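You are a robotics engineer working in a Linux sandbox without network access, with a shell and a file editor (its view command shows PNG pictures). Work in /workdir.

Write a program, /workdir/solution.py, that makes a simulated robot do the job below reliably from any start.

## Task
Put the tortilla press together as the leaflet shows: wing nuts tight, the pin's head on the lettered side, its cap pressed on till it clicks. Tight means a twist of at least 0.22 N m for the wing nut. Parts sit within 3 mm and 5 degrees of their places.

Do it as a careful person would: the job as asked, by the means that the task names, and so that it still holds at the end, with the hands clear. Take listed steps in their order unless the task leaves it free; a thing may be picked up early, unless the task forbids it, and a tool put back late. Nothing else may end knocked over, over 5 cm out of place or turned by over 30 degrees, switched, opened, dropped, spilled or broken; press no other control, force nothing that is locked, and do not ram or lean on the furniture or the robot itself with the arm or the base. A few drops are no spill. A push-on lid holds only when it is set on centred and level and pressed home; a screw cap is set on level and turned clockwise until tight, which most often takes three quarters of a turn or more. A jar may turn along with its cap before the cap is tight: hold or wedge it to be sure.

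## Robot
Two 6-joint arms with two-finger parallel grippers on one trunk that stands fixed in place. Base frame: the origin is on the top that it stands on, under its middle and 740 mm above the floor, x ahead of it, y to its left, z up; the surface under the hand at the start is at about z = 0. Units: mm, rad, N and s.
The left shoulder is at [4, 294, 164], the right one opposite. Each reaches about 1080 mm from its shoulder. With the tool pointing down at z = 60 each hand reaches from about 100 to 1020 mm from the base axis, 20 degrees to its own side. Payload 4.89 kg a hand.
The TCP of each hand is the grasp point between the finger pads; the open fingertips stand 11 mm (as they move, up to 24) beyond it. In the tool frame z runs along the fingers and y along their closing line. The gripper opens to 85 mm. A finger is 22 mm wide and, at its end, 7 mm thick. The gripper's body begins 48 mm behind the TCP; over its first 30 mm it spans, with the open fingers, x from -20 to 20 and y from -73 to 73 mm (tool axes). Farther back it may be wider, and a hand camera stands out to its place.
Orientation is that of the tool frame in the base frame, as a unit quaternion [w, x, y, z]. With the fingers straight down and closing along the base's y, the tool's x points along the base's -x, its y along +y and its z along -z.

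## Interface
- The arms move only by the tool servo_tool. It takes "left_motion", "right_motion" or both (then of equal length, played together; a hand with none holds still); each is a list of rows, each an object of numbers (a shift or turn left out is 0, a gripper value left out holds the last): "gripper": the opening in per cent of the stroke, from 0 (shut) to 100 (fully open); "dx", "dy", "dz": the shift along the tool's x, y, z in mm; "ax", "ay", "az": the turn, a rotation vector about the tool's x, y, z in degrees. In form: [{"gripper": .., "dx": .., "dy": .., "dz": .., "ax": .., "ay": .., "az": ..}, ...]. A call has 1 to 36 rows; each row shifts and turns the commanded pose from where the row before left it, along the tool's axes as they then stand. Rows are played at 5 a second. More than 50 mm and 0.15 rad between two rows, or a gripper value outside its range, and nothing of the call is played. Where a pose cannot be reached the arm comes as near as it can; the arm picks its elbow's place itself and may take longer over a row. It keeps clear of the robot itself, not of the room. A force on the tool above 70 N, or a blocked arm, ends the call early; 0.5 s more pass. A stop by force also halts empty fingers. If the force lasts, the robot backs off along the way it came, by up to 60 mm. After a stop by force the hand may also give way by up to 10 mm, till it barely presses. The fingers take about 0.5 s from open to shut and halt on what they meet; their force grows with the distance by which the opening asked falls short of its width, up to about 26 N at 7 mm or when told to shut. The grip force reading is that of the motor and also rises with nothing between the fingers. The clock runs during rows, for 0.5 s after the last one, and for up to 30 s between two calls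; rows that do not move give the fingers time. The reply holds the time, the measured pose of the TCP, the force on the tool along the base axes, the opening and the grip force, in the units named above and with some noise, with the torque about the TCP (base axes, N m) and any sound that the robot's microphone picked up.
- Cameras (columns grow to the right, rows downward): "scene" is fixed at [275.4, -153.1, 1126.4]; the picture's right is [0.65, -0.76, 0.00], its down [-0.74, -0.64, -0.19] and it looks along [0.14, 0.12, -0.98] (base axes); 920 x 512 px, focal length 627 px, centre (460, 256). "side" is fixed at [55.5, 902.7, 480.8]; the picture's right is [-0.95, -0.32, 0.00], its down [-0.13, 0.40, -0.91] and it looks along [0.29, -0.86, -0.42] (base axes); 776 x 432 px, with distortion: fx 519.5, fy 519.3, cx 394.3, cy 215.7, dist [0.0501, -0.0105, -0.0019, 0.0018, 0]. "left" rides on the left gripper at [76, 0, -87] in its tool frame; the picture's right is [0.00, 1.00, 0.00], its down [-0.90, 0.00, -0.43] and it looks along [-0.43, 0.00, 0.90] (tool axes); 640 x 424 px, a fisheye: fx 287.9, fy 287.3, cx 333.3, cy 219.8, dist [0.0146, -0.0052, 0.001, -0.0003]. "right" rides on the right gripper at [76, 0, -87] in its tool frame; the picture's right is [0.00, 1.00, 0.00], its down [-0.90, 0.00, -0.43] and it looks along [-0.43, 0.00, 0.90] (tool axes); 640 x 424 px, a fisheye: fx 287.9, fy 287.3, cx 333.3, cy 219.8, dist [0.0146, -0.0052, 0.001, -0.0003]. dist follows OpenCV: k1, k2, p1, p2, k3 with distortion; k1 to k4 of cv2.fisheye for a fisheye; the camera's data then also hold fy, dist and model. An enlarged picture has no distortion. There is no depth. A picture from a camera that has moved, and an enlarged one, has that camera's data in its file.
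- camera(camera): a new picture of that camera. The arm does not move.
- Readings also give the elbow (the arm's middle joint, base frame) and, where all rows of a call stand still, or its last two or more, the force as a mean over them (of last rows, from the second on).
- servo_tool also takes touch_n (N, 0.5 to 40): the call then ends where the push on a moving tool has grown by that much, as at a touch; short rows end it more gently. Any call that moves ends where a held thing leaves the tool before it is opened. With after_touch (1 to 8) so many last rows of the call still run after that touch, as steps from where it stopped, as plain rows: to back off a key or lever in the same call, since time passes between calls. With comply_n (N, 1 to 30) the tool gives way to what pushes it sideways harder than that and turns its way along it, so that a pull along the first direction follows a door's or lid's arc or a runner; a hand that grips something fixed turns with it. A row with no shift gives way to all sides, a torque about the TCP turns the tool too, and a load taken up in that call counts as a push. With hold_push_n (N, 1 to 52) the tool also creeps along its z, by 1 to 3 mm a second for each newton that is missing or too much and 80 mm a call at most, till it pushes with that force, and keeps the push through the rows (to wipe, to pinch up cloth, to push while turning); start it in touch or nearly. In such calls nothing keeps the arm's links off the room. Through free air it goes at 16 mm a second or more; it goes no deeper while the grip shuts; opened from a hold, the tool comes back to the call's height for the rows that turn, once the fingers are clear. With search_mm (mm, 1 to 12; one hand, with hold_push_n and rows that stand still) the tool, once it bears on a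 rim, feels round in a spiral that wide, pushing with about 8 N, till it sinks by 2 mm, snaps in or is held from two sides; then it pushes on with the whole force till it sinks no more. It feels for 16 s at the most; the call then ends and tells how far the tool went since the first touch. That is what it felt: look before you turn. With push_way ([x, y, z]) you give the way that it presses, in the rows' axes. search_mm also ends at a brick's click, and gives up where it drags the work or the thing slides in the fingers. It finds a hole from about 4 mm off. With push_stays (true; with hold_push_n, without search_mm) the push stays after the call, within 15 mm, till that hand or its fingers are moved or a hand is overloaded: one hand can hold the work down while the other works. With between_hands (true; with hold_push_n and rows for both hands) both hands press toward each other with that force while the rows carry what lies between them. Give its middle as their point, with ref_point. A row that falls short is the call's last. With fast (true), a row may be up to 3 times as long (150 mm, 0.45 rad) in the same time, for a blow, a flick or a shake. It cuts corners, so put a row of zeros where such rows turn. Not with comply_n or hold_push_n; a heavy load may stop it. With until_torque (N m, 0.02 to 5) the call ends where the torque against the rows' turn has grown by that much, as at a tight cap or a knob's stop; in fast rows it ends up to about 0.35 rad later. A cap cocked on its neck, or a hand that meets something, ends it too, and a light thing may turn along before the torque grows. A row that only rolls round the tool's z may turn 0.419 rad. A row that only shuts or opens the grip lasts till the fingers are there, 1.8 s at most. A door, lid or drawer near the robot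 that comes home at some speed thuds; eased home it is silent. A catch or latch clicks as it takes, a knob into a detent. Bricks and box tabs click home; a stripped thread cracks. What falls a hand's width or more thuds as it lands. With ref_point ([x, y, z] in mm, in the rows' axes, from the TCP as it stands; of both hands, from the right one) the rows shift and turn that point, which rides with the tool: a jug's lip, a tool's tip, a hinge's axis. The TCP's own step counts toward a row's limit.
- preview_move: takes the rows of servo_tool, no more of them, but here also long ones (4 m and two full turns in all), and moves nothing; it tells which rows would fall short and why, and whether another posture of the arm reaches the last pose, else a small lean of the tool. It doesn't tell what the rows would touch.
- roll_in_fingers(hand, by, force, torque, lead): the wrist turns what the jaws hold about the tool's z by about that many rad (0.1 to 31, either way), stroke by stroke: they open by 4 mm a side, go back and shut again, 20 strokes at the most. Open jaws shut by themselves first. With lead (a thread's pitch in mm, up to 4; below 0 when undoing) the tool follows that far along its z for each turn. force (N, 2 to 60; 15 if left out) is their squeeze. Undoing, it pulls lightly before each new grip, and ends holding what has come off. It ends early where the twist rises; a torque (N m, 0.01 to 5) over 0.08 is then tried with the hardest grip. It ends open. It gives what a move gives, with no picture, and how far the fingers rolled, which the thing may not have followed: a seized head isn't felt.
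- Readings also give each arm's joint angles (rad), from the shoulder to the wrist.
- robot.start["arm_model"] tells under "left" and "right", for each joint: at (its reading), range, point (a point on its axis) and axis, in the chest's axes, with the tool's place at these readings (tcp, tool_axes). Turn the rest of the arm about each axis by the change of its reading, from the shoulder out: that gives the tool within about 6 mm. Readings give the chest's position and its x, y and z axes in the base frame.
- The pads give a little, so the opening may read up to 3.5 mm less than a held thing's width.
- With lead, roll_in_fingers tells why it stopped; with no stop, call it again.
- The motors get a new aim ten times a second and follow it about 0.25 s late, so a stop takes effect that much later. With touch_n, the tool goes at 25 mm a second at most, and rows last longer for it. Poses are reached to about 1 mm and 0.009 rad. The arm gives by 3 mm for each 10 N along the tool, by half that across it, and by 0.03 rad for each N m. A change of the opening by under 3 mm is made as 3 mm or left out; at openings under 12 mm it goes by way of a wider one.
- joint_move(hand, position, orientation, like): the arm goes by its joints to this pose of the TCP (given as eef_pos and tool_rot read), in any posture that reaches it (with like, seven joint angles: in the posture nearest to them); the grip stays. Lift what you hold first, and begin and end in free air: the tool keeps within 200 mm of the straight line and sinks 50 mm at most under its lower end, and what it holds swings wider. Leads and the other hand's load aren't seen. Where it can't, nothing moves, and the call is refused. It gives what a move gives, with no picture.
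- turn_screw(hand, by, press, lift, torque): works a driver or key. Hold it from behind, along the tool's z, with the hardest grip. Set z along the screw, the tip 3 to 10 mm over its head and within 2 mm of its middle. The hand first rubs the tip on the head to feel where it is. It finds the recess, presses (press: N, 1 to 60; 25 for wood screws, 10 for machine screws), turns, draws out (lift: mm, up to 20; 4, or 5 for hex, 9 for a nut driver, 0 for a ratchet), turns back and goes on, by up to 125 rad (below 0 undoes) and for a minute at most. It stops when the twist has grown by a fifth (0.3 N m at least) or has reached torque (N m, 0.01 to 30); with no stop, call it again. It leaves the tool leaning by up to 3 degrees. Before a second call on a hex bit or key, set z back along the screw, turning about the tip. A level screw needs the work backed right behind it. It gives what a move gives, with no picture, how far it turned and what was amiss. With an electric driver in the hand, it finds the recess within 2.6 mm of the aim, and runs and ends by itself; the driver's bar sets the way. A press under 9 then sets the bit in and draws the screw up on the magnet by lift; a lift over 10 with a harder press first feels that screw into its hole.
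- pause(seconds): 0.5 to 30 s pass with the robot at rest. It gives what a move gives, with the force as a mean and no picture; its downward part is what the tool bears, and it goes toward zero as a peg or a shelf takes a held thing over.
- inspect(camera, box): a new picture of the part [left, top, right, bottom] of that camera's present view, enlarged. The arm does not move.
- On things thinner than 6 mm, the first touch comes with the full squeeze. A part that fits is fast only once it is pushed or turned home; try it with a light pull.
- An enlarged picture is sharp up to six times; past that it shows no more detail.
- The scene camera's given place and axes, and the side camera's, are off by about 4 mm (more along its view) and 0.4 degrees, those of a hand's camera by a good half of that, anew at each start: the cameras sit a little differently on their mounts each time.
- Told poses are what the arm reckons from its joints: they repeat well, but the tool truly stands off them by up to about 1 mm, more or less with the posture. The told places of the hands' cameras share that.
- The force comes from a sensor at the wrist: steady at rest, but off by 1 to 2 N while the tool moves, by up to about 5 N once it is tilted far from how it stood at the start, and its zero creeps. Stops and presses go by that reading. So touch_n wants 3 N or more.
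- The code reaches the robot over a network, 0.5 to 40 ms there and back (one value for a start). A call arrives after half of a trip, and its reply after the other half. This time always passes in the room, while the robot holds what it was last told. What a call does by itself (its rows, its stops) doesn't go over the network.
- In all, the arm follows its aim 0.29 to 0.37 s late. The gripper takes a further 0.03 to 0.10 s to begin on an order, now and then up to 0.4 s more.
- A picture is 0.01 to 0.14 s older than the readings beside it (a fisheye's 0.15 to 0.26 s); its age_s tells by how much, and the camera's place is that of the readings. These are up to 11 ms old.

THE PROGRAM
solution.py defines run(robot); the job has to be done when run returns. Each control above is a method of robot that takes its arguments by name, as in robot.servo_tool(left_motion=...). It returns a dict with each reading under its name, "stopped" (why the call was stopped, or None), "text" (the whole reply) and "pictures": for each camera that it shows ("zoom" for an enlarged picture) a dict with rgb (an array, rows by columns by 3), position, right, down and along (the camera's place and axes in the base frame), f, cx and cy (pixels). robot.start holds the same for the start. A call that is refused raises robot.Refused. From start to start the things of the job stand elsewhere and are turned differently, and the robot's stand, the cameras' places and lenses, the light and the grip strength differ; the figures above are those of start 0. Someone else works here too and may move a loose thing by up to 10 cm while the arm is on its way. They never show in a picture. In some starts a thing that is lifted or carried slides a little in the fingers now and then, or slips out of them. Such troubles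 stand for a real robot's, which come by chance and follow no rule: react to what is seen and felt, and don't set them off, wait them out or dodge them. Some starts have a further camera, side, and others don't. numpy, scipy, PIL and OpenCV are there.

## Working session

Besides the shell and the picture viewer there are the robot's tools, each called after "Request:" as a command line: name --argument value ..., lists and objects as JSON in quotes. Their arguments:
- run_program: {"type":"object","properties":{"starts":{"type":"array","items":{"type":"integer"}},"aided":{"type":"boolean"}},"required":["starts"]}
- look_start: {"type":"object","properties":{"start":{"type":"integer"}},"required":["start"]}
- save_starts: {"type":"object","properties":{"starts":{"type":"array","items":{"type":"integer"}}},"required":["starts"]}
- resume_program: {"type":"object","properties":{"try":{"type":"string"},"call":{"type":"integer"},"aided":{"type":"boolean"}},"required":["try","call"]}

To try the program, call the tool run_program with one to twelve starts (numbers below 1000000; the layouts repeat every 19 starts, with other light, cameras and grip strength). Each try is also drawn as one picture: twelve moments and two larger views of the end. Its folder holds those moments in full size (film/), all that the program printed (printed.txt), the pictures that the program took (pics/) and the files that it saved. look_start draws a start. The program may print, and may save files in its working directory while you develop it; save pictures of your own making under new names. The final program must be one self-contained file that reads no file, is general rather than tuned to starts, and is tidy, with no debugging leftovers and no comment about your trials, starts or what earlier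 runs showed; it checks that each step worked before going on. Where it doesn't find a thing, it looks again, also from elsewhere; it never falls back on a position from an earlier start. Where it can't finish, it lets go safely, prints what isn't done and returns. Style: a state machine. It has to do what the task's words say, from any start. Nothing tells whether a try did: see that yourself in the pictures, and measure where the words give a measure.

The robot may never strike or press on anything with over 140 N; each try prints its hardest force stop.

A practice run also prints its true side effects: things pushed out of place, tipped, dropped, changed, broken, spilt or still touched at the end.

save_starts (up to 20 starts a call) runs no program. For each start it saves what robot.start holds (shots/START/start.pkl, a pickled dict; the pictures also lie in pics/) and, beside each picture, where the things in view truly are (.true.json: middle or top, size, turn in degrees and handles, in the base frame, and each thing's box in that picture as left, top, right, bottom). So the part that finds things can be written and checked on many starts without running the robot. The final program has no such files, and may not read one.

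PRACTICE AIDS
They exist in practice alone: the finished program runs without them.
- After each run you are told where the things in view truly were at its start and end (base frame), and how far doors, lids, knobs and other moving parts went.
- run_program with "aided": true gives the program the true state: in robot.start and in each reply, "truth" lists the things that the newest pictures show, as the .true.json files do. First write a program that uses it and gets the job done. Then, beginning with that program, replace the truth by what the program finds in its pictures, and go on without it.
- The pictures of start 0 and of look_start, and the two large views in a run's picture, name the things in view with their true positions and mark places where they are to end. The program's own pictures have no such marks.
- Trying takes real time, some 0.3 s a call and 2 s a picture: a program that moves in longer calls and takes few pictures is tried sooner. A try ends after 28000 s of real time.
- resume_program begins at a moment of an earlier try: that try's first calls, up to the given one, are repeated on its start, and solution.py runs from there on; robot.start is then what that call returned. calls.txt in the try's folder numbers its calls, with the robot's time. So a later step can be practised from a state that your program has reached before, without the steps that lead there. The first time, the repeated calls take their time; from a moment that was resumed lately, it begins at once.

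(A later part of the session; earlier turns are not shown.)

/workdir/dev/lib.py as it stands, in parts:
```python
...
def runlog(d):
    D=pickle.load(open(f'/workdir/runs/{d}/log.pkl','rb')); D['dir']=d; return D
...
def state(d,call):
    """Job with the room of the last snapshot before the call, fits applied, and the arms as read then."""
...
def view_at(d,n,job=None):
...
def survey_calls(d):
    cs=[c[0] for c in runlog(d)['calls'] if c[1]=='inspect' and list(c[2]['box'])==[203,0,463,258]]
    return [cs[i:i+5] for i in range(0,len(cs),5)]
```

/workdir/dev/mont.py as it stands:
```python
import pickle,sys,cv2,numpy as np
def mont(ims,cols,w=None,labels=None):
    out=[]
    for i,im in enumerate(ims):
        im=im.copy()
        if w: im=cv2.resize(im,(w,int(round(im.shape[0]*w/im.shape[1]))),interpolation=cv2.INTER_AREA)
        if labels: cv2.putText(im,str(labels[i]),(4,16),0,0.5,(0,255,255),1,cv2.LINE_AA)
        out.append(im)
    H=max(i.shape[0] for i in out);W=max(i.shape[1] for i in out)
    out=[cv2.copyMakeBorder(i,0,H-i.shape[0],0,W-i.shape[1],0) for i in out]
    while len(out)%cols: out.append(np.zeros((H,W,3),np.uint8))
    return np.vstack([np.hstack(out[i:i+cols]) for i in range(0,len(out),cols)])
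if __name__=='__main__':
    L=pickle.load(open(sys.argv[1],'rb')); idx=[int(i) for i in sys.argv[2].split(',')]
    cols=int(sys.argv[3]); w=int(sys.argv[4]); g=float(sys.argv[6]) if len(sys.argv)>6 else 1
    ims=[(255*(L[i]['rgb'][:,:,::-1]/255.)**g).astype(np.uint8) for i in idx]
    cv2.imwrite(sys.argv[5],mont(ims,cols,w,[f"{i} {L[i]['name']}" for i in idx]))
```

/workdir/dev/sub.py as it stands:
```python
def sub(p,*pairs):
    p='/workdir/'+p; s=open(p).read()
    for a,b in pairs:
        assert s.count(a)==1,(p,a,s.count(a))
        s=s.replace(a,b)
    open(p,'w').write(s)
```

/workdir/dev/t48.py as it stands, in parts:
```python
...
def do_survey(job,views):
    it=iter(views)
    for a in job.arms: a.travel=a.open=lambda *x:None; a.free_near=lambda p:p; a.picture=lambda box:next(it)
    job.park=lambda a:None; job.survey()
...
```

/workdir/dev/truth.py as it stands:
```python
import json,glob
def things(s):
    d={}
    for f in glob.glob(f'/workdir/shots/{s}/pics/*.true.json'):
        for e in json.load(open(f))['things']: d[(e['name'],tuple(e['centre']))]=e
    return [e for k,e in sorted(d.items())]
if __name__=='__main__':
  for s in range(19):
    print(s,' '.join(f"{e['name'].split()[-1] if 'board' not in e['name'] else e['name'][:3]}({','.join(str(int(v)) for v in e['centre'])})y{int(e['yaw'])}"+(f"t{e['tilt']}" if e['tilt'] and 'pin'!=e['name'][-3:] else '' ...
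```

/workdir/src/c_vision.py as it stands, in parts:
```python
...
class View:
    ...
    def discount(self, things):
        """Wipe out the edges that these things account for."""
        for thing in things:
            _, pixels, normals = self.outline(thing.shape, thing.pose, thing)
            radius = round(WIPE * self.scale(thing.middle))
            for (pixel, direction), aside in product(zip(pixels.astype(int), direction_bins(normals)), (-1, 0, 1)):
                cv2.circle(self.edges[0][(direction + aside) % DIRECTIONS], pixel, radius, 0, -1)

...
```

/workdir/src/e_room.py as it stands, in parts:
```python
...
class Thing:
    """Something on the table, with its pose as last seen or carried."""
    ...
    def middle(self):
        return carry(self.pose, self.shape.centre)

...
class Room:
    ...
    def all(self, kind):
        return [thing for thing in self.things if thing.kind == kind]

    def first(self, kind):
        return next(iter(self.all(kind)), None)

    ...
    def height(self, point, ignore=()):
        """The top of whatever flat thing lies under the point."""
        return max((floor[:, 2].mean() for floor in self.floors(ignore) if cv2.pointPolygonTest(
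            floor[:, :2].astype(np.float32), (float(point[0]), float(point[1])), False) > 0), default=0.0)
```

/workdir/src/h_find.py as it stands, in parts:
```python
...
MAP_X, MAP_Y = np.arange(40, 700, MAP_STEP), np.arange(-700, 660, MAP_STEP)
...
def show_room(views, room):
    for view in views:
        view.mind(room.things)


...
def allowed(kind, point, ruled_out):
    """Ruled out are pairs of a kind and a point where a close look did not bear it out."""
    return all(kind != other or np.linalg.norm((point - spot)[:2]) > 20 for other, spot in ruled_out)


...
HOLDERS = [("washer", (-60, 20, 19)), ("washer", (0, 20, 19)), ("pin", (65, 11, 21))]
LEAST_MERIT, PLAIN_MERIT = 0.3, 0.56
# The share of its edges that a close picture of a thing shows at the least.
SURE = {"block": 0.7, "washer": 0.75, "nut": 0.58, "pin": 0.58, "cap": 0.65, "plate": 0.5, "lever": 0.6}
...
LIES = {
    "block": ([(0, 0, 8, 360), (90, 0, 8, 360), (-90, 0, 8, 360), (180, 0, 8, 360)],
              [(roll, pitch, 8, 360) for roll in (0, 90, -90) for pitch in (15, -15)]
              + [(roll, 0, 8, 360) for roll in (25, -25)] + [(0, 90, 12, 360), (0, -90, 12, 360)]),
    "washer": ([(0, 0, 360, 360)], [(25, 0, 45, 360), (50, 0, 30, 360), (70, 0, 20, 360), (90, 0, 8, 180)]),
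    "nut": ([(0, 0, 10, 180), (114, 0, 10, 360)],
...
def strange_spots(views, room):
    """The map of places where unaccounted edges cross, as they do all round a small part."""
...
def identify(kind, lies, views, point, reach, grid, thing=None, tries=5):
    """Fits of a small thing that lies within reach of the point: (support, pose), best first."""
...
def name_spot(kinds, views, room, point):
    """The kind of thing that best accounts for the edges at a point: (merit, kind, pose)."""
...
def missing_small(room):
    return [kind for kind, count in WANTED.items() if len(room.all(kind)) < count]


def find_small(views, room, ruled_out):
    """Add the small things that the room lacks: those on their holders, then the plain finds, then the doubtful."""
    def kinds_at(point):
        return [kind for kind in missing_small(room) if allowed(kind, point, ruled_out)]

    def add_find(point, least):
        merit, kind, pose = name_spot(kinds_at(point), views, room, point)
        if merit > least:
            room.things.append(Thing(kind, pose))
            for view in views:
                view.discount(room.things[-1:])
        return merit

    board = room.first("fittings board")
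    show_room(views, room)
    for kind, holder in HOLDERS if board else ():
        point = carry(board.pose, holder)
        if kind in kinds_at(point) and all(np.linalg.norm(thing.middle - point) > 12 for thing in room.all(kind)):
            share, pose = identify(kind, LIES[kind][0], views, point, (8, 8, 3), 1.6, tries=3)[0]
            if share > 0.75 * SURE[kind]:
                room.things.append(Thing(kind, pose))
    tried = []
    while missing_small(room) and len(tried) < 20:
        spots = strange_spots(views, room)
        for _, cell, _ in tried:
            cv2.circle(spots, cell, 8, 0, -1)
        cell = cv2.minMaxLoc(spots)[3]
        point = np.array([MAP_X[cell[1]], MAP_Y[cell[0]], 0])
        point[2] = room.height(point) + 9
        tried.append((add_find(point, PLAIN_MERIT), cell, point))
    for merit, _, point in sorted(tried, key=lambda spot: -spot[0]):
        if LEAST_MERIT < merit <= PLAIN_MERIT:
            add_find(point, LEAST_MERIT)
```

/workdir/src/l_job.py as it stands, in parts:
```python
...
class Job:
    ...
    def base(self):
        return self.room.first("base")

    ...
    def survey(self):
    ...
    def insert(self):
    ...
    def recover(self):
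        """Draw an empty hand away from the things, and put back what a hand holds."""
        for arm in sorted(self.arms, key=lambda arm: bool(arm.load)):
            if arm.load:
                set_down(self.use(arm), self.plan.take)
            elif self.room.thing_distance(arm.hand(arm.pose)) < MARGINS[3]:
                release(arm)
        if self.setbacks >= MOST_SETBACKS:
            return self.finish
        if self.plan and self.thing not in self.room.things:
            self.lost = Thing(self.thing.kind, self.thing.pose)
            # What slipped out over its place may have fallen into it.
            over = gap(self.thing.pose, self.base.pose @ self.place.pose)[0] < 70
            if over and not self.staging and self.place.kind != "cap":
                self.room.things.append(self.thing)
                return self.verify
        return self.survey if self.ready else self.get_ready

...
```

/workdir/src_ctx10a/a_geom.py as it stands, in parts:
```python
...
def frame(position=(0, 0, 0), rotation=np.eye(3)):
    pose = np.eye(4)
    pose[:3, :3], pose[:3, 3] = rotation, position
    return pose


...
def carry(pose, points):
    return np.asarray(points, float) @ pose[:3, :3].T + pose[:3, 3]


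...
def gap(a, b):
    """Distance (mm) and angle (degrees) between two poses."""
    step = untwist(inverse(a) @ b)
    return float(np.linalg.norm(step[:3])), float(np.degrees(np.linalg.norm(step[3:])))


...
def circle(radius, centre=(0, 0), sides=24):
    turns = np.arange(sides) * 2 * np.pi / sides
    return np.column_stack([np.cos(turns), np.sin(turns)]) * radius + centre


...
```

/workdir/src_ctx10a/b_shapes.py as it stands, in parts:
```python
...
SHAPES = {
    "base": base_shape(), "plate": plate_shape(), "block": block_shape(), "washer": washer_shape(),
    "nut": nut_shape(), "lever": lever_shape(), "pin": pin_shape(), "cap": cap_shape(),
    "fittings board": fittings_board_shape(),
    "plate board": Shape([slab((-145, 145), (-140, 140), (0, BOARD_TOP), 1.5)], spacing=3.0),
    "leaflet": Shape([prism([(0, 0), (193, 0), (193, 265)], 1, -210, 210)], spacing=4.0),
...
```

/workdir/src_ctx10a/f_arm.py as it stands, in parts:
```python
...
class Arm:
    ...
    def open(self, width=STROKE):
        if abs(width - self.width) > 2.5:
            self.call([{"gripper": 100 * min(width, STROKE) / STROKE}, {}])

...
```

```bash
cd /workdir && cat src/f_arm.py
```

```text
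# ---------------------------------------------------------------- moving an arm

DOWN = turn(Y, 180)
ROW_LIMIT = 36
FREE_STRIDE, NEAR_STRIDE, ROW_TURN = 46.0, 14.0, 8.2
# The room that a moving arm keeps to itself, its partner, the walls and the things; and what it may give up of that.
MARGINS, CONCESSION = np.array([21.0, 25.0, 4.0, 14.0]), np.array([3.0, 6.0, 2.0, 6.0])
# The other arm has to keep this much farther from an upper arm and its elbow.
ELBOW_BERTH = 22.0


def upright(position, yaw=0.0, pitch=0.0):
    """A tool pose with the fingers down; at yaw 0 the camera is on the robot's side."""
    return frame(position, (turn(Z, yaw) @ DOWN @ turn(Y, pitch))[:3, :3])


def between(start, end, stride=NEAR_STRIDE, swing=ROW_TURN):
    """Evenly spaced poses along the straight way from start, up to and with the end."""
    distance, degrees = gap(start, end)
    count = max(1, int(np.ceil(max(distance / stride, degrees / swing))))
    step = untwist(inverse(start) @ end)
    return [start @ twist(step * (k + 1) / count) for k in range(count)]


def rows_through(start, poses):
    rows = []
    for pose in poses:
        step = untwist(inverse(start) @ pose)
        rows.append(dict(zip(("dx", "dy", "dz", "ax", "ay", "az"), np.r_[step[:3], np.degrees(step[3:])].tolist())))
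        start = pose
    return rows


def effort(one, two):
    """Roughly the seconds that the way between two sets of joint angles takes."""
    return float(np.linalg.norm((np.asarray(one) - two) * (2.6, 2.2, 1.8, 1.4, 1.4, 1.3)))


def carry_balls(pose, balls):
    return np.column_stack([carry(pose, balls[:, :3]), balls[:, 3]])


class Arm:
    """One arm: its readings, what it holds, and moves that keep clear of the room."""

    def __init__(self, robot, name, room):
        self.robot, self.name, self.room = robot, name, room
        self.linkage = Linkage(robot.start["arm_model"][name], np.array(robot.start["chest position"]))
        self.partner, self.load, self.hold, self.held_width = None, None, None, 0.0
        self.mount, self.idle_force, self.margins, self.clicked = CAMERA_MOUNT, np.zeros(3), MARGINS, False
        self.note(robot.start)

    def note(self, reply):
        w, x, y, z = reply[f"{self.name}_tool_rot"]
        self.pose = frame(reply[f"{self.name}_eef_pos"], Rotation.from_quat([x, y, z, w]).as_matrix())
        self.joints = np.delete(reply[f"{self.name}_joint angles"], 2)
        self.width = float(np.clip(reply[f"{self.name}_width"], 0, STROKE))
        self.force = np.array(reply.get(f"{self.name}_mean force", reply[f"{self.name}_wrist_force"]))
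        self.torque = np.array(reply[f"{self.name}_wrist_torque"])
        self.clicked |= any(sound in str(reply.get("heard")) for sound in ("snap", "click"))
        if self.load:
            self.load.pose = self.pose @ self.hold

    def tare(self):
        """Keep what the wrist reads while the hand touches nothing."""
        self.idle_force = self.force

    # The room that a posture leaves

    def hand(self, tool, width=None):
        """Balls round the hand and what it holds."""
        balls = hand_balls(round(self.width if width is None else width))
        if self.load:
            balls = np.vstack([balls, carry_balls(self.hold, self.load.shape.balls)])
        return carry_balls(tool, balls)

    def body(self, joints=None):
        """Capsules round the whole arm."""
        capsules, tool = self.linkage.capsules(self.joints if joints is None else joints)
        capsules[2:4, 6] += ELBOW_BERTH
        hand = self.hand(tool)
        return np.vstack([capsules, np.column_stack([hand[:, :3], hand[:, :3] + 0.01, hand[:, 3]])])

    def clearance(self, postures, others=None, with_hand=True, width=None):
        """The room beyond each of the margins at these joint angles. Others are the partner's capsules."""
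        others = np.vstack([MAST, self.partner.body() if others is None else others])
        elbows, links, hands, own = [], [], [], np.inf
        for joints in postures:
            capsules, tool = self.linkage.capsules(joints)
            hand = self.hand(tool, width)
            own = min(own, separation(np.vstack([beads(capsules[5:]), hand]), capsules[:3]),
                      separation(hand, capsules[4:6]) + 12)
            elbows.append(beads(capsules[2:4]))
            links.append(beads(capsules[2:]))
            hands.append(hand)
        whole = np.vstack(links + hands)
        things = self.room.thing_distance(whole if with_hand else np.vstack(links), [self.load])
        partner = min(separation(whole, others), separation(np.vstack(elbows), others) - ELBOW_BERTH)
        return np.array([own, partner, self.room.wall_distance(whole), things]) - self.margins

    def reaches(self, pose, others=None, with_hand=True, width=None):
        """The joint angles for a pose that leaves room enough, else None."""
        joints = self.linkage.solve(pose)
        if joints is not None and self.clearance([joints], others, with_hand, width).min() >= 0:
            return joints
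        return None

    def free_near(self, pose):
        """The pose itself, or the nearest one beside it that leaves room enough."""
        offsets = [np.zeros(3)] + [far * side * axis for far in (20, 50, 90) for axis in (X, Y, Z) for side in SIDES]
        return next((near for near in (moved(pose, offset) for offset in offsets) if self.reaches(near) is not None), pose)

    def overhead(self, pose, others=None, width=None):
        """The lowest pose straight over this one from which the arm may swing freely."""
        least = None
        for above in (moved(pose, rise * Z) for rise in range(0, 241, 20)):
            joints = self.linkage.solve(above)
            if joints is None:
                break
            room_left = self.clearance([joints], others, width=width)
            if room_left.min() >= 0:
                return above
            least = np.minimum(room_left[:3], 0) - 1 if least is None else least
            if (room_left[:3] < least).any():
                break
        return None

    # Finding a way

    def postures_between(self, start, end, fineness):
        count = max(1, int(np.ceil(effort(start, end) * fineness)))
        return [start + (end - start) * (k + 1) / count for k in range(count)]

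    def waypoints(self, ends):
        """Postures to try on a way: over its ends, beside them, then all over the room."""
        for offset in [rise * Z for rise in (70, 150, 260)] + [(*aside, 10) for aside in circle(110, sides=6)]:
            for joints in ends:
                yield moved(self.linkage.chain(joints)[-1], offset)
        chance = np.random.default_rng(0)
        for _ in range(300):
            yield upright(chance.uniform((230, -450, 170), (560, 450, 460)), chance.uniform(-180, 180))

    def route(self, start, goal):
        """The corners of a short free way through joint space, or None."""
        least = np.minimum(0, self.clearance([start]) - 1)
        nodes, free = [start, goal], {}
        spare = (joints for joints in map(self.reaches, self.waypoints([start, goal])) if joints is not None)
        for extra in (0, 6, 15, 15, 25):
            nodes += islice(spare, extra)
            costs = np.array([[effort(a, b) + 0.3 for b in nodes] for a in nodes])
            while True:
                for (a, b), clear in free.items():
                    costs[a, b] = costs[b, a] = costs[a, b] * clear
                before = dijkstra(costs, indices=1, return_predecessors=True)[1]
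                if before[0] < 0:
                    break
                way = [0]
                while way[-1] != 1:
                    way.append(before[way[-1]])
                for a, b in zip(way, way[1:]):
                    if (a, b) not in free:
                        steps = self.postures_between(nodes[a], nodes[b], 14)
                        free[a, b] = all((self.clearance(some) >= least).all() for some in (steps[::-5], steps))
                    if not free[a, b]:
                        break
                else:
                    return [nodes[k] for k in way]
        return None

    def sweep(self, corners):
        """Tool poses, a row apart, along a way through joint space."""
        poses = [self.linkage.chain(corners[0])[-1]]
        for start, end in zip(corners, corners[1:]):
            fine = [self.linkage.chain(joints)[-1] for joints in self.postures_between(start, end, 30)]
            for pose, after in zip(fine, fine[1:]):
                distance, degrees = gap(poses[-1], after)
                if distance > FREE_STRIDE or degrees > ROW_TURN:
                    poses.append(pose)
            poses.append(fine[-1])
        return poses[1:]

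    def way_between(self, start, joints, goal):
        """Tool poses that rise out of the clutter, swing over and sink to the goal; None where there is no way."""
        leave, enter = self.overhead(start), self.overhead(goal)
        leave, joints = (start, joints) if leave is None else (leave, self.linkage.solve(leave))
        corners = None if enter is None else self.route(joints, self.linkage.solve(enter))
        if corners is None:
            return None
        poses = between(start, leave, 25) if gap(start, leave)[0] > 1 else []
        poses += self.sweep(corners)[:-1] + [enter]
        return poses + (between(enter, goal, 25) if gap(enter, goal)[0] > 1 else [])

    # Moving

    def call(self, rows, partner_rows=None, **options):
        if partner_rows:
            options[f"{self.partner.name}_motion"] = partner_rows
        reply = self.robot.servo_tool(**{f"{self.name}_motion": rows}, **options)
        for arm in (self, self.partner):
            arm.note(reply)
        if self.load and self.width < min(1.0, self.held_width - 0.8):
            lost, self.load = self.load, None
            self.room.things.remove(lost)
            raise Mishap(f"the {lost.kind} slipped out of the fingers")
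        return reply

    def follow(self, poses):
        """Go through poses that lie a row apart."""
        steps = [step for start, end in zip([self.pose] + poses, poses) for step in between(start, end, 49.5, 8.5)]
        rows = rows_through(self.pose, steps) + [{}] * 3
        for first in range(0, len(rows), ROW_LIMIT):
            reply = self.call(rows[first:first + ROW_LIMIT])
            if reply["stopped"]:
                raise Trouble(f"the {self.name} arm was stopped: {reply['stopped']}")
        if gap(self.pose, poses[-1])[0] > 9:
            raise Trouble(f"the {self.name} arm fell short")

    def glide(self, pose, stride=NEAR_STRIDE):
        self.follow(between(self.pose, pose, stride))

    def feel(self, offset, force, stride=1.5):
        """Shift by the offset, but stop at a touch of this force. Tells whether there was one."""
        rows = rows_through(self.pose, between(self.pose, moved(self.pose, offset), stride)) + [{}]
        return any(self.call(rows[first:first + ROW_LIMIT], touch_n=force)["stopped"]
                   for first in range(0, len(rows), ROW_LIMIT))

    def settle(self, pose, spot, way, tolerance=0.35):
        """Bring a spot of the tool closely in line with where the pose has it, coming along the way.

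        The joints stick on small steps, so each correction backs off first.
        """
        self.glide(pose)
        for _ in range(6):
            miss = carry(pose, spot) - carry(self.pose, spot)
            across = miss - (miss @ way) * way
            if np.linalg.norm(across) < tolerance:
                return
            aim = moved(self.pose, 0.75 * miss)
            aside = moved(aim, -3 * unit(across) - 5 * way)
            self.follow([aside, aside, moved(aim, -4 * way), aim])

    def travel(self, goal):
        poses = self.way_between(self.pose, self.joints, goal)
        if poses is None:
            self.margins = MARGINS - CONCESSION
            poses, self.margins = self.way_between(self.pose, self.joints, goal), MARGINS
        if poses is None:
            raise Trouble(f"no free way for the {self.name} arm")
        self.follow(poses)

    def open(self, width=STROKE):
        if abs(width - self.width) > 2.5:
            self.call([{"gripper": 100 * min(width, STROKE) / STROKE}, {}])

    def shut(self, stops=()):
        """Shut the fingers, by way of these openings."""
        self.call([row for width in (*stops, 0) for row in ({"gripper": 100 * width / STROKE}, {})] + [{}])

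    # Taking pictures

    def eye(self, tool=None):
        return (self.pose if tool is None else tool) @ self.mount

    def picture(self, box):
        picture = self.robot.inspect(camera=self.name, box=[int(edge) for edge in box])["pictures"]["zoom"]
        own, other = (arm.linkage.capsules(arm.joints)[0] for arm in (self, self.partner))
        view = View(picture, self.eye(), [(None, jaws(round(self.width))[0], self.pose)],
                    np.vstack([MAST, own[:4], other]))
        view.mind(self.room.things)
        return view

    def zoom(self, point, size):
        """An enlarged picture of what lies within the size (mm) round the point."""
        lens = self.robot.start["pictures"][self.name]
        sight = carry(inverse(self.eye()), point)
        limits = np.array(lens["rgb"].shape[1::-1])
        half = np.clip(lens["f"] * np.arctan(size / 2 / np.linalg.norm(sight)), 54, 150)
        middle = np.clip(fisheye_pixels(lens, sight), half, limits - half)
        return self.picture(np.r_[middle - half, middle + half])
```

```bash
tail -32 /tmp/bash_jobs.1000/8b9a73a9738e/stdout | cut -c1-260
```

```text
    return _follow(self, steps[k - 1:])
Job.align, Arm.follow = align, follow
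034_start40 14 14 [] 36s
034_start43 14 14 [] 47s
034_start45 14 14 [] 46s
034_start47 14 14 [] 24s
034_start50 14 14 [] 41s
035_start1008 14 14 [] 48s
035_start1010 14 14 [] 36s
035_start1014 14 14 [('cap', [433.0, -354.0, 14.0], 15, [[436.0, -359.0, -0.0]]), ('nut', [510.0, -305.0, 5.0], 9, [[236.0, -244.0, 10.0], [512.0, -297.0, 3.0]])] 42s
035_start1017 14 14 [] 34s
035_start1023 14 14 [] 35s
038_start1026 14 14 [] 24s
038_start1028 14 14 [('cap', [532.0, -266.0, 9.0], 8, [[534.0, -265.0, 1.0]]), ('nut', [238.0, -361.0, 1.0], 11, [[237.0, -70.0, 11.0], [240.0, -358.0, 12.0]])] 39s
038_start1031 14 14 [] 43s
038_start1039 14 14 [] 36s
038_start1042 14 14 [] 45s
034_start42 14 14 [] 45s
034_start44 14 14 [] 38s
034_start46 14 14 [] 25s
034_start49 14 14 [] 39s
034_start52 14 14 [] 25s
035_start1009 14 14 [] 25s
035_start1012 14 14 [('nut', [238.0, -167.0, 11.0], 107, [[189.0, -72.0, 10.0], [469.0, -170.0, 13.0]])] 42s
035_start1016 14 14 [] 35s
035_start1022 14 14 [('nut', [369.0, -421.0, 6.0], 6, [[212.0, -373.0, 22.0], [368.0, -422.0, 12.0]])] 34s
035_start1025 14 14 [] 23s
038_start1027 14 14 [] 44s
038_start1029 14 14 [] 40s
038_start1038 14 14 [] 40s
038_start1041 14 14 [('nut', [370.0, -418.0, 7.0], 11, [[214.0, -372.0, 22.0], [369.0, -418.0, 18.0]])] 33s
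038_start1044 14 14 [] 25s
```

```bash
cd /workdir && cat dev/t52.py; cat > dev/t60.py <<'EOF'
import t48, lib
from t48 import *
import lib as L
d=sys.argv[1]
D=runlog(d); calls=survey_calls(d)[0]; views=[view_at(D,n) for n in calls]
snap=[e['snap'] for e in D['log'] if e['what']=='snap' and e['snap']['n']>=calls[-1]][0]
job=state(d,snap['n']); ref=[Thing(k,p) for k,p,e in snap['things']]
print([(t.kind,t.middle.round().tolist()) for t in ref])
G=job.survey.__func__.__globals__ if not hasattr(job.survey,'__wrapped__') else job.survey.__wrapped__.__globals__
G=find_small.__globals__
_ns=G['name_spot']
def ns(kinds,views,room,point):
    r=_ns(kinds,views,room,point); print(point.round(),kinds,round(r[0],2),r[1],None if r[2] is None else carry(r[2],SHAPES[r[1]].centre).round(),flush=True); return r
G['name_spot']=ns
job.room.things[:]=[Thing('unseen',frame())]; job.surveys=0; do_survey(job,views)
EOF
cd dev; OMP_NUM_THREADS=1 python3 t60.py 035_start1012
```

```text
import t48,lib
from t48 import *
ns=lib.name_spot
def n2(k,v,r,p):
    o=ns(k,v,r,p)
    if o[0]>.25:
        m=carry(o[2],SHAPES[o[1]].centre); print('  ',p.round(),round(o[0],2),o[1],m.round(),round(r.thing_distance(np.append(m,0)[None]),1))
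    return o
lib.name_spot=n2
for d,calls,kind in cases('0[34][58]_start*'):
    if (d,calls[0]) in [[('038_start1031',132),('035_start1014',437)],[('038_start1039',668),('048_start1059',284)]][int(sys.argv[1])]:
        job,views,true=replay(d,calls,kind); print(d,calls[0],true); do_survey(job,views)
[('base', [364.0, 61.0, 54.0]), ('plate', [427.0, 376.0, 37.0]), ('plate board', [387.0, 375.0, 5.0]), ('fittings board', [379.0, -251.0, 11.0]), ('leaflet', [629.0, 52.0, 134.0]), ('lever', [278.0, 373.0, 22.0]), ('washer', [394.0, -190.0, 19.0]), ('washer', [398.0, -250.0, 19.0]), ('pin', [395.0, -315.0, 21.0]), ('nut', [189.0, -72.0, 10.0]), ('cap', [465.0, -170.0, 14.0]), ('nut', [238.0, -167.0, 11.0]), ('block', [480.0, -369.0, 19.0]), ('block', [522.0, -248.0, 13.0])]
[192. -74.   9.] ['block', 'nut', 'cap'] 0.66 nut [189. -72.  10.]
[ 468. -172.   19.] ['block', 'nut', 'cap'] 0.54 cap [ 463. -170.   21.]
[ 242. -166.    9.] ['block', 'nut', 'cap'] 0.46 nut [ 239. -168.    8.]
[ 496. -390.    9.] ['block', 'nut', 'cap'] 0.77 block [ 480. -369.   19.]
[ 530. -230.    9.] ['block', 'nut', 'cap'] 0.84 block [ 522. -248.   13.]
[ 224. -170.    9.] ['nut', 'cap'] 0.49 nut [ 238. -167.   11.]
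[ 452. -170.   19.] ['nut', 'cap'] 0.56 cap [ 464. -171.   19.]
[ 464. -156.   19.] ['nut', 'cap'] 0.53 cap [ 463. -170.   22.]
[ 460. -186.   19.] ['nut', 'cap'] 0.52 cap [ 465. -170.   14.]
[410. 212.   9.] ['nut', 'cap'] 0.19 nut [412. 210.  15.]
[480. 294.  19.] ['nut', 'cap'] 0.2 nut [484. 290.  25.]
[ 258. -164.   19.] ['nut', 'cap'] 0.47 nut [ 238. -167.   11.]
[ 250. -180.    9.] ['nut', 'cap'] 0.47 nut [ 239. -167.   10.]
[500. 480.  36.] ['nut', 'cap'] 0.2 nut [509. 498.  31.]
[426. 208.  31.] ['nut', 'cap'] 0.23 nut [426. 221.  32.]
[432. -80.  31.] ['nut', 'cap'] 0.16 nut [426. -75.  29.]
[444. 478.  36.] ['nut', 'cap'] 0.2 nut [432. 477.  42.]
[372. 306.  36.] ['nut', 'cap'] 0.17 nut [377. 284.  25.]
[ 480. -160.   19.] ['nut', 'cap'] 0.48 cap [ 465. -170.   14.]
[516. 496.  19.] ['nut', 'cap'] 0.25 nut [517. 506.  15.]
[ 452. -170.   19.] ['nut', 'cap'] 0.56 cap [ 464. -171.   19.]
[ 468. -172.   19.] ['nut'] 0.32 nut [ 469. -170.   13.]
[ 464. -156.   19.] [] 0.0 None None
[ 460. -186.   19.] [] 0.0 None None
[ 224. -170.    9.] [] 0.0 None None
[ 480. -160.   19.] [] 0.0 None None
[ 258. -164.   19.] [] 0.0 None None
[ 250. -180.    9.] [] 0.0 None None
[ 242. -166.    9.] [] 0.0 None None
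```

```bash
cd /workdir && python3 - <<'EOF'
import sys; sys.path.insert(0,'dev')
from sub import sub
s=open('src/h_find.py').read()
i=s.index('def find_small(')
s=s[:i]+'''def find_small(views, room, ruled_out):
    """Add the small things that the room lacks: those on their holders, then the plain finds, then the doubtful."""
    def kinds_at(point):
        return [kind for kind in missing_small(room) if allowed(kind, point, ruled_out)]

    def add(kind, pose):
        room.things.append(Thing(kind, pose))
        for view in views:
            view.discount(room.things[-1:])

    def try_spot(cell, least):
        point = np.array([MAP_X[cell[1]], MAP_Y[cell[0]], 9])
        merit, kind, pose = name_spot(kinds_at(point), views, room, point + room.height(point) * Z)
        merits[cell] = merit if merit <= least else 0.0
        if merit > least:
            add(kind, pose)

    board, merits = room.first("fittings board"), {}
    show_room(views, room)
    for kind, holder in HOLDERS if board else ():
        point = carry(board.pose, holder)
        if kind in kinds_at(point) and all(np.linalg.norm(thing.middle - point) > 12 for thing in room.all(kind)):
            share, pose = identify(kind, LIES[kind][0], views, point, (8, 8, 3), 1.6, tries=3)[0]
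            if share > 0.75 * SURE[kind]:
                add(kind, pose)
    for _ in range(MOST_SPOTS):
        if not missing_small(room):
            return
        spots = strange_spots(views, room)
        for cell in merits:
            cv2.circle(spots, cell, 8, 0, -1)
        try_spot(cv2.minMaxLoc(spots)[3], SMALL_MERITS[0])
    for least, cell in product(SMALL_MERITS[1:], sorted(merits, key=merits.get, reverse=True)):
        if merits[cell] > least:
            try_spot(cell, least)
'''
s=s.replace('LEAST_MERIT, PLAIN_MERIT = 0.3, 0.56\n','SMALL_MERITS, MOST_SPOTS = (0.56, 0.5, 0.45, 0.4, 0.35, 0.3), 20\n')
open('src/h_find.py','w').write(s)
sub('src/l_job.py',('''            over = gap(self.thing.pose, self.base.pose @ self.place.pose)[0] < 70
            if over and not self.staging and self.place.kind != "cap":''','''            aside = self.thing.middle - carry(self.base.pose @ self.place.pose, self.thing.shape.centre)
            if np.linalg.norm(aside[:2]) < 45 and not self.staging and self.place.kind != "cap":'''))
EOF
grep -n "LEAST_MERIT\|PLAIN_MERIT" -r src dev/*.py; cat src/j_places.py; cat src/i_grip.py
```

```text
# ---------------------------------------------------------------- the places in the press

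# For each part, in mm along its way in: the stretch over which it may meet the press, how far before that it
# hovers to be lined up, and how far short of its place the hand may stay.
ENTRIES = {"plate": (6, 6, 6), "block": (36, 24, 2.2), "washer": (12, 24, 7), "nut": (10, 24, 8),
           "lever": (32, 24, 2.2), "pin": (75, 8, 2.2), "cap": (11, 8, 4)}
STROKE_TURN, STROKE_OPENING = 180.0, 46.0
PIN_SAG = 0.7


class Place:
    """Where a part goes and the way it comes in, in the base's frame.

    Its key point (in its own frame) has to line up with the landmark, a piece of the base seen at the sight points.
    """

    def __init__(self, name, kind, pose, way, key, landmark, sights):
        self.name, self.kind, self.pose, self.way = name, kind, pose, way
        self.key, self.landmark, self.sights = np.array(key, float), landmark, np.array(sights, float)
        self.entry, self.hover, self.slack = ENTRIES[kind]
        self.twins = spins(Z, 15) if kind == "nut" else TWINS[kind]
        self.thing = None


def press_places():
    """The places in the leaflet's order."""
    tips = {side: (STUD_X, side * STUD_Y, STUD_TOP) for side in SIDES}
    names = {1: "plain", -1: "lettered"}
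    places = [Place("top plate", "plate", shift(AXLE_X, 0, BASE_TOP), -Z, (0, 0, 9),
                    Shape([stud_solid(side) for side in SIDES], spacing=0.5), list(tips.values()))]
    for kind, title, x, z, key in (("block", "bearing block", STUD_X - BLOCK_HOLE, BASE_TOP + 12, (BLOCK_HOLE, 0, -12)),
                                   ("washer", "washer", STUD_X, BLOCK_TOP + 1, (0, 0, 0)),
                                   ("nut", "wing nut", STUD_X, BLOCK_TOP + 2, (0, 0, 0))):
        places += [Place(f"{title} on the {names[side]} side", kind, shift(x, side * STUD_Y, z), -Z, key,
                         STUDS[side], [tips[side]]) for side in SIDES]
    pivot, lying = shift(PIVOT_X, 0, PIVOT_Z), turn(X, -90)
    return places + [
        Place("lever", "lever", pivot, -Z, (0, 0, 0), POST, [(PIVOT_X, 0, 112)]),
        Place("lever pin", "pin", pivot @ lying @ shift(z=-POST_HALF - PIN_HEAD), Y, (0, 0, PIN_LENGTH), POST,
              [(PIVOT_X, -POST_HALF - 7, PIVOT_Z + 5)]),
        Place("pin cap", "cap", shift(z=-PIN_SAG) @ pivot @ lying @ shift(z=POST_HALF + 2.5), -Y, (0, 0, 0), POST,
              [(PIVOT_X, POST_HALF + 7, PIVOT_Z + 5)])]


def placing_path(place, tool, way):
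    """The tool poses that putting a part in its place passes through, the last one first."""
    if place.kind == "washer":
        tool = moved(tool, -4.5 * way)
    path = [moved(tool, -back * way) for back in (0, place.entry / 2, place.entry + 3, place.entry + place.hover)]
    if place.kind == "nut":
        return [moved(tool, 3 * Z) @ turn(Z, degrees) for degrees in np.linspace(STROKE_TURN + 10, 20, 6)] + path[1:]
    return [moved(tool, 25 * Z)] + path if abs(way[2]) < 0.5 else path


def backing_tools(head):
    """Poses in which shut fingers bear on the pin's head, whose face has this pose."""
    tools = []
    for spin, flip, tilt in product(spins(Z, 20), SIDES, (0, 20, 40, 60)):
        contact = np.array([11 * flip, 0, fingertip(0) - (0 if tilt else 9)])
        square = frame(rotation=np.column_stack([flip * Z, -flip * Y, X]))
        tools.append(head @ spin @ square @ turn(Y, flip * tilt) @ shift(*-contact))
    return tools


def backing(arm, pin, partner_tools):
    """The handiest pose for backing the pin while the other hand is at those poses, with its cost."""
    head = levelled("pin", pin.pose)
    others = np.vstack([arm.partner.body(arm.partner.linkage.solve(tool)) for tool in partner_tools])
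    for cost, tool in sorted(((awkwardness(arm, tool), tool) for tool in backing_tools(head)),
                             key=lambda option: option[0])[:24]:
        path = [moved(tool, back * head[:3, 2]) for back in (6, 0, -12)]
        if (cost < np.inf and leeway(arm, path, 0, [pin], others) > 1.5
                and arm.overhead(path[-1], others, 0) is not None):
            return cost, tool
    return np.inf, None


def rate_placing(place, room, thing):
    way = room.first("base").pose[:3, :3] @ place.way

    def rate(arm, grip, tool):
        path = placing_path(place, tool, way)
        openings = ((STROKE_OPENING, 0),) if place.kind == "nut" else ((grip.width + 9, 0), (grip.width + 4, 1))
        if arm.overhead(path[-1], width=grip.width) is None:
            return np.inf, 0
        cost, opening = min((extra + tightness(leeway(arm, path, opening, [thing])), opening)
                            for opening, extra in openings)
        if place.kind == "cap" and cost < np.inf:
            cost += backing(arm.partner, room.first("pin"), [moved(tool, 5 * way), path[-1]])[0]
        return cost, opening
    return rate


def fit_for_placing(kind, grip):
    """A nut has to be held square to be turned."""
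    return kind != "nut" or (grip.tool[2, 2] < -0.99 and np.linalg.norm(inverse(grip.tool)[:2, 3]) < 3.8)


# ---------------------------------------------------------------- choosing a grip

ANY_TILT = range(-180, 180, 15)
STEEPEST = 66.0
LIFT = 45.0
# The turns that leave a part as it is.
TWINS = {"plate": [frame()], "block": [frame()], "nut": spins(Z, 180), "lever": spins(X, 180),
         "washer": spins(Z, 15) + [turn(X, 180) @ spin for spin in spins(Z, 15)],
         "pin": spins(Z, 15), "cap": spins(Z, 15)}


class Grip:
    """A way to hold a part: the tool's pose in the part's frame, and the point between the pads."""

    def __init__(self, tool, point, width, cost):
        self.tool, self.point, self.width, self.cost = tool, np.array(point, float), width, cost


def pinches(point, camera, approach, width, pads, tilts=(0,), best_tilt=0, cost=0.0, flip_cost=0.0):
    """Grips about a point, tilted about the closing line. Pads are (aside, how far the tips reach beyond it)."""
    square = frame(point, np.column_stack([camera, np.cross(approach, camera), approach]))
    return [Grip(square @ turn(Z, flip) @ turn(Y, tilt) @ shift(aside, 0, reach - fingertip(width)), point, width,
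                 cost + flip_cost * bool(flip) + abs(tilt - best_tilt) / 25 + 0.7 * rank)
            for flip in (0, 180) for tilt in tilts for rank, (aside, reach) in enumerate(pads)]


def skew_pinches(degrees):
    """Grips on the wing tips of a nut that lies on one wing, so that the closing line is askew to them."""
    camera, tips = turn(Z, degrees)[:3, 1], np.array([(side * 18, 0, 14.3) for side in SIDES])
    grips = [grip for tip in tips for grip in pinches(
        tips.mean(0) + (tip @ camera) * camera, camera, -Z, 35, [(0, 1), (10.3, 0.7), (-10.3, 0.7)],
        [side * tilt for side in SIDES for tilt in range(30, 136, 15)], cost=3)]
    return [grip for grip in grips
            if (np.abs(carry(inverse(grip.tool), tips)[:, ::2]) < (10.5, fingertip(35))).all()]


GRIPS = {
    "plate": pinches((BAR_X, 0, 40), Y, -Z, 24, [(0, 15)]),
    "block": (pinches((BLOCK_HOLE, 0, 0), X, -Z, 24, [(0, 6), (0, 1)], ANY_TILT, flip_cost=0.5)
              + pinches((0, 0, 0), Y, -Z, 52, [(0, 5), (0, 1), (4, 2), (-4, 2)], ANY_TILT, cost=2)
              + [grip for side in SIDES for grip in pinches((6, 0, 0), X, side * Y, 24, [(0, 4), (0, -2)],
                                                            range(-45, 46, 15), cost=5)]),
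    "washer": (pinches((0, 0, 0), X, -Z, 20, [(0, 4)], flip_cost=0.1)
               + pinches((0, 0, 0), X, -Z, 20, [(9.3, 3.3), (11.4, 1.8)], (62,), 62, cost=2, flip_cost=0.1)
               + pinches((0, 0, 0), X, -Z, 20, [(6, 4), (8.5, 3)], range(15, 91, 15), cost=2, flip_cost=0.1)),
    "nut": (pinches((0, 0, 5), X, -Z, 14, [(0, 2), (4, 2), (-4, 2)], ANY_TILT)
            + pinches((0, 0, 14.3), Y, -Z, 36, [(0, 7), (0, 4), (0, 2), (6, 4), (-6, 4), (7, 3), (-7, 3),
                                                (9, 2), (-9, 2), (10, 1.2), (-10, 1.2)], ANY_TILT, cost=1)
            + pinches((0, 0, 14), X, -Z, 4, [(0, 3.5)], cost=2) + skew_pinches(19) + skew_pinches(-19)
            + [grip for side in SIDES for grip in pinches((0, 0, 9.7), X, side * Y, 19, [(0, 2.2)], cost=5)]),
    "lever": [grip for x, cost in ((65, 0), (100, 3), (140, 4), (180, 6))
              for approach, width, pads in ((-Z, 22, [(0, 6), (0, 2)]), (-Y, 24, [(0, 1), (0, -2)]))
              for grip in pinches((x, 0, 0), -X, approach, width, pads, range(-45, 46, 15), cost=cost, flip_cost=2)],
    "pin": pinches((0, 0, 8), Z, X, 22, [(-4, 4), (-6, 3), (0, 5)], range(-45, 46, 15), 45, flip_cost=3),
    "cap": pinches((0, 0, 8), X, -Z, 20, [(3, 4), (0, 4), (-3, 4), (6, 4), (-6, 4), (5, 2), (-5, 2), (0, 1.5)],
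                   range(0, 181, 15), 60, flip_cost=0.1) + pinches((0, 0, 8), X, -Z, 20, [(-3, 4), (-6, 4), (-5, 2)],
                                                                   range(-165, 0, 15), -60, cost=1),
}


def levelled(kind, pose):
    """A round part's pose, spun so that its y lies level."""
    across = carry(inverse(frame(rotation=pose[:3, :3])), np.cross(Z, pose[:3, 2]))
    return pose @ turn(Z, heading(across) - 90) if len(TWINS[kind]) > 2 else pose


def approach_way(tool):
    """The steepest way down that keeps a thing between the open fingers."""
    return unit(tool[2, 1] * tool[:3, 1] - Z)


def awkwardness(arm, tool):
    """How little a tool pose is liked, for its lean and the posture that it takes."""
    if -tool[2, 2] < np.cos(np.radians(STEEPEST)) or (joints := arm.linkage.solve(tool)) is None:
        return np.inf
    reach = np.linalg.norm(tool[:2, 3] - arm.linkage.foot[:2])
    return ((angle(tool[:3, 2], -Z) / 40) ** 2 + 3 * abs(tool[2, 1]) + abs(reach - 450) / 250
            + (joints[5] / 2.6) ** 4 + (np.cos(joints[4]) / 0.75) ** 4)


def leeway(arm, tools, opening, ignore=(), others=None):
    """The hand's least gap to anything at these poses; below zero where the arm cannot pass through them."""
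    postures = [arm.reaches(tool, others, with_hand=False, width=opening) for tool in tools]
    if any(joints is None for joints in postures) or np.abs(np.diff(postures, axis=0)).max(initial=0) > 1.2:
        return -1.0
    return min(arm.room.hand_distance(tool, opening, ignore) for tool in tools)


def tightness(room_left):
    return 4 / (min(room_left, 6) + 0.3) if room_left > 0.25 else np.inf


class Stance:
    """Where a hand takes or sets a part, and how wide it opens there."""

    def __init__(self, cost, part, tool, opening):
        self.cost, self.part, self.tool, self.opening = cost, part, tool, opening


def least_cost(arm, grip, poses):
    return min((awkwardness(arm, pose @ grip.tool) for pose in poses), default=np.inf) + tightness(np.inf)


def best_stance(arm, grip, poses, rate, limit):
    """The best stance with this grip on a part at any of the poses, if one costs less than the limit.

    Rate gives the further cost and the opening for a tool pose.
    """
    rated = [(awkwardness(arm, pose @ grip.tool), pose) for pose in poses]
    best = None
    for cost, pose in sorted(rated, key=lambda entry: entry[0]):
        if cost + tightness(np.inf) >= limit:
            break
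        extra, opening = rate(arm, grip, pose @ grip.tool)
        if cost + extra < limit:
            limit = cost + extra
            best = Stance(limit, pose, pose @ grip.tool, opening)
    return best


def rate_taking(arm, grip, tool):
    path = [moved(tool, -back * approach_way(tool)) for back in (0, 10, 22, LIFT)]
    openings = [(cost, grip.width + more) for cost, more in ((0, 14), (1, 7), (3, 4))
                if arm.room.hand_distance(tool, grip.width + more) > 0]
    if not openings or arm.overhead(path[-1], width=grip.width + 14) is None:
        return np.inf, 0
    return min((cost + tightness(leeway(arm, path, opening)), opening) for cost, opening in openings)


def lies_of(thing):
    return [levelled(thing.kind, thing.pose) @ twin for twin in TWINS[thing.kind]]


class Plan:
    """How a part gets from where it lies to a pose: which arm, with which grip."""

    def __init__(self, arm, grip, take, put):
        self.arm, self.grip, self.take, self.put = arm, grip, take, put

    def passable(self, thing):
        """Whether the arm has a free way between the two stances with the thing in its fingers."""
        arm, lifted = self.arm, moved(self.take.tool, -LIFT * approach_way(self.take.tool))
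        arm.load, arm.hold = thing, inverse(self.grip.tool)
        poses = arm.way_between(lifted, arm.linkage.solve(lifted), self.put.tool)
        arm.load = None
        return poses is not None


def plan_move(thing, holds, lies, rate_lying, goals, rate_goal):
    """The best plan that takes the thing from one of the lies to one of the goals, or None.

    The holds to choose from are pairs of an arm and a grip.
    """
    options = []
    for arm, grip in holds:
        taking = least_cost(arm, grip, lies)
        if taking < np.inf:
            putting = least_cost(arm, grip, goals)
            options.append((grip.cost + taking + putting, putting, arm, grip))
    best, limit = None, 60.0
    for floor, putting_floor, arm, grip in sorted(options, key=lambda option: option[0]):
        if floor >= limit:
            break
        take = best_stance(arm, grip, lies, rate_lying, limit - grip.cost - putting_floor)
        put = take and best_stance(arm, grip, goals, rate_goal, limit - grip.cost - take.cost)
        if put and Plan(arm, grip, take, put).passable(thing):
            best, limit = Plan(arm, grip, take, put), grip.cost + take.cost + put.cost - 0.2
    return best


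# ---------------------------------------------------------------- setting a part down to take it anew

# The rolls at which a part may be let go of: the handy ones, as it rights itself from a slight roll,
# and those from which it has to be moved once more.
RESTS = {"plate": ([0], []), "lever": ([0, 28, -28], []), "washer": ([0, 30], []), "pin": ([95.5], []),
         "block": ([0, 15, -15], [90, -90]), "nut": ([0, 20], [114]), "cap": ([0, 90], [])}


def free_spots(arms, thing):
    """A few level places for the thing's middle, with room about them and in easy reach."""
    room, radius = arms[0].room, min(thing.shape.radius, 50)
    standing = np.vstack([carry(other.pose, other.shape.skin[other.shape.skin[:, 2] > BOARD_TOP + 1]
                                if other.kind in BOARDS else other.shape.skin)
                          for other in room.things if other is not thing])[:, :2]
    spots = []
    for x, y in product(range(170, 601, 25), range(-475, 476, 25)):
        around = min(np.linalg.norm(standing - (x, y), axis=1).min(),
                     room.wall_distance(np.array([[x, y, 30, 120]]))) - radius
        reach = min(np.linalg.norm(arm.linkage.foot[:2] - (x, y)) for arm in arms)
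        if around > 15:
            way = np.linalg.norm(thing.middle[:2] - (x, y))
            spots.append((abs(reach - 450) / 3 + way / 12 - min(around, 70), x, y))
    chosen = []
    for _, x, y in sorted(spots):
        if len(chosen) < 4 and all(np.linalg.norm(other[:2] - (x, y)) > 70 for other in chosen):
            heights = [room.height(point, [thing]) for point in circle(radius + 6, (x, y), 8)]
            if np.ptp(heights) < 1 and heights[0] < BASE_TOP - 5:
                chosen.append(np.array([x, y, heights[0]]))
    # To be rolled over, the lever juts out from a board, which leaves room for a finger under it.
    for board in room.all("plate board") if thing.kind == "lever" else []:
        inner = board.shape.half[:2] - 24
        chosen += [carry(board.pose, (*inner * spot, BOARD_TOP)) for side in SIDES for along in (-0.6, 0.6)
                   for spot in ((side, along), (along, side))]
    return chosen


def resting_poses(room, thing, spots, lie):
    """The poses in which the thing, tilted as in the lie, has room on the spots."""
    lie = frame(rotation=levelled(thing.kind, lie)[:3, :3]) @ shift(*-thing.shape.centre)
    lie = moved(lie, -Z * carry(lie, thing.shape.corners)[:, 2].min())
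    poses = []
    for spot, spin in product(spots, spins(Z, 30)):
        pose = frame(spot) @ spin @ lie
        balls = np.insert(carry(pose, thing.shape.skin) + 12 * Z, 3, 10, axis=1)
        if min(room.thing_distance(balls, [thing]), room.wall_distance(balls), balls[:, 0].min() - TRUNK_FRONT) > 0:
            poses += [pose @ twin for twin in TWINS[thing.kind] if len(TWINS[thing.kind]) < 3 or abs(twin[0, 0]) > 0.99]
    return poses


def rate_resting(thing):
    def rate(arm, grip, tool):
        # A part may be let go of just above the table, unless one finger lies under it.
        path = [moved(tool, rise * Z) for rise in (3 if abs(tool[2, 1]) < 0.4 else 0, 20, 45)]
        return tightness(leeway(arm, path, grip.width + 8, [thing])), grip.width + 8
    return rate


def plan_rest(arms, holds, thing):
    """The best plan to set the thing down on a free spot, in the handiest way that it can be."""
    spots, rate = free_spots(arms, thing), rate_resting(thing)
    handy, unhandy = ([resting_poses(arms[0].room, thing, spots, turn(X, roll)) for roll in rolls]
                      for rolls in RESTS[thing.kind])

    def plan_to(poses):
        return plan_move(thing, holds, lies_of(thing), rate_taking, poses, rate)

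    for poses in handy:
        if plan := plan_to(poses):
            return plan
    for poses in filter(plan_to, unhandy):
        while onward := plan_move(thing, holds, poses, rate, sum(handy, []), rate):
            if plan := plan_to([onward.take.part]):
                return plan
            poses = [pose for pose in poses if pose is not onward.take.part]
    elsewhere = [spot for spot in spots if np.linalg.norm((spot - thing.middle)[:2]) > 30]
    return plan_to(resting_poses(arms[0].room, thing, elsewhere, thing.pose))


# ---------------------------------------------------------------- drawing a small thing out of a corner

DRAG_LEG = 45.0


def ways_out(arms, thing):
    """The directions in which the thing can slide freely, first those that lead to where it can be taken."""
    room, skin = arms[0].room, carry(thing.pose, thing.shape.skin)
    others = [other for other in room.things if other is not thing]
    standing = np.vstack([carry(other.pose, other.shape.skin) for other in others])
    standing = standing[standing[:, 2] > skin[:, 2].min() + 4, :2]

    def merit(offset):
        end = thing.middle + offset
        around = min(np.linalg.norm(standing - end[:2], axis=1).min(), room.wall_distance(np.array([[*end, 60]])))
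        return min(around, end[0] - TRUNK_FRONT + 20, 90) - np.linalg.norm(offset) / 6

    def free(offset):
        swept = np.vstack([skin + step + 1.5 * Z for step in np.linspace(0, offset, 13)[1:]])
        return min(other.shape.distance(carry(inverse(other.pose), swept)) for other in others) > -0.5

    def takeable(offset):
        lies = [moved(lie, offset) for lie in lies_of(thing)]
        return any(best_stance(arm, grip, lies, rate_taking, 60) for arm, grip in product(arms, GRIPS[thing.kind]))

    offsets = [np.append(spot, 0) for far in (DRAG_LEG, 80, 120, 160) for spot in circle(far, sides=36)]
    offsets = list(filter(free, sorted(offsets, key=merit, reverse=True)))
    return map(unit, chain(filter(takeable, offsets[:12]), offsets))


def plan_drag(arms, thing):
    """How shut fingertips can draw a small thing one leg into the open: an arm and its first and last pose, or None."""
    skin = carry(thing.pose, thing.shape.skin)
    top = skin[skin[:, 2] > skin[:, 2].max() - 1].mean(0)
    tools = [(arm, upright(top, yaw) @ shift(0, aside, -fingertip(0)))
             for arm in arms for yaw in range(0, 360, 30) for aside in (0, 7, -7)]
    tools = [(arm, tool) for arm, tool in sorted(tools, key=lambda entry: awkwardness(*entry))
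             if awkwardness(arm, tool) < 6 and leeway(arm, [tool], 0, [thing]) > 1
             and arm.overhead(moved(tool, LIFT * Z), width=0) is not None]
    for way in ways_out(arms, thing) if tools else []:
        for arm, tool in tools:
            steps = [LIFT * Z, *np.linspace(0, DRAG_LEG * way, 5), DRAG_LEG * way + LIFT * Z]
            if leeway(arm, [moved(tool, step) for step in steps], 0, [thing]) > 1:
                return arm, tool, moved(tool, DRAG_LEG * way)
    return None
```

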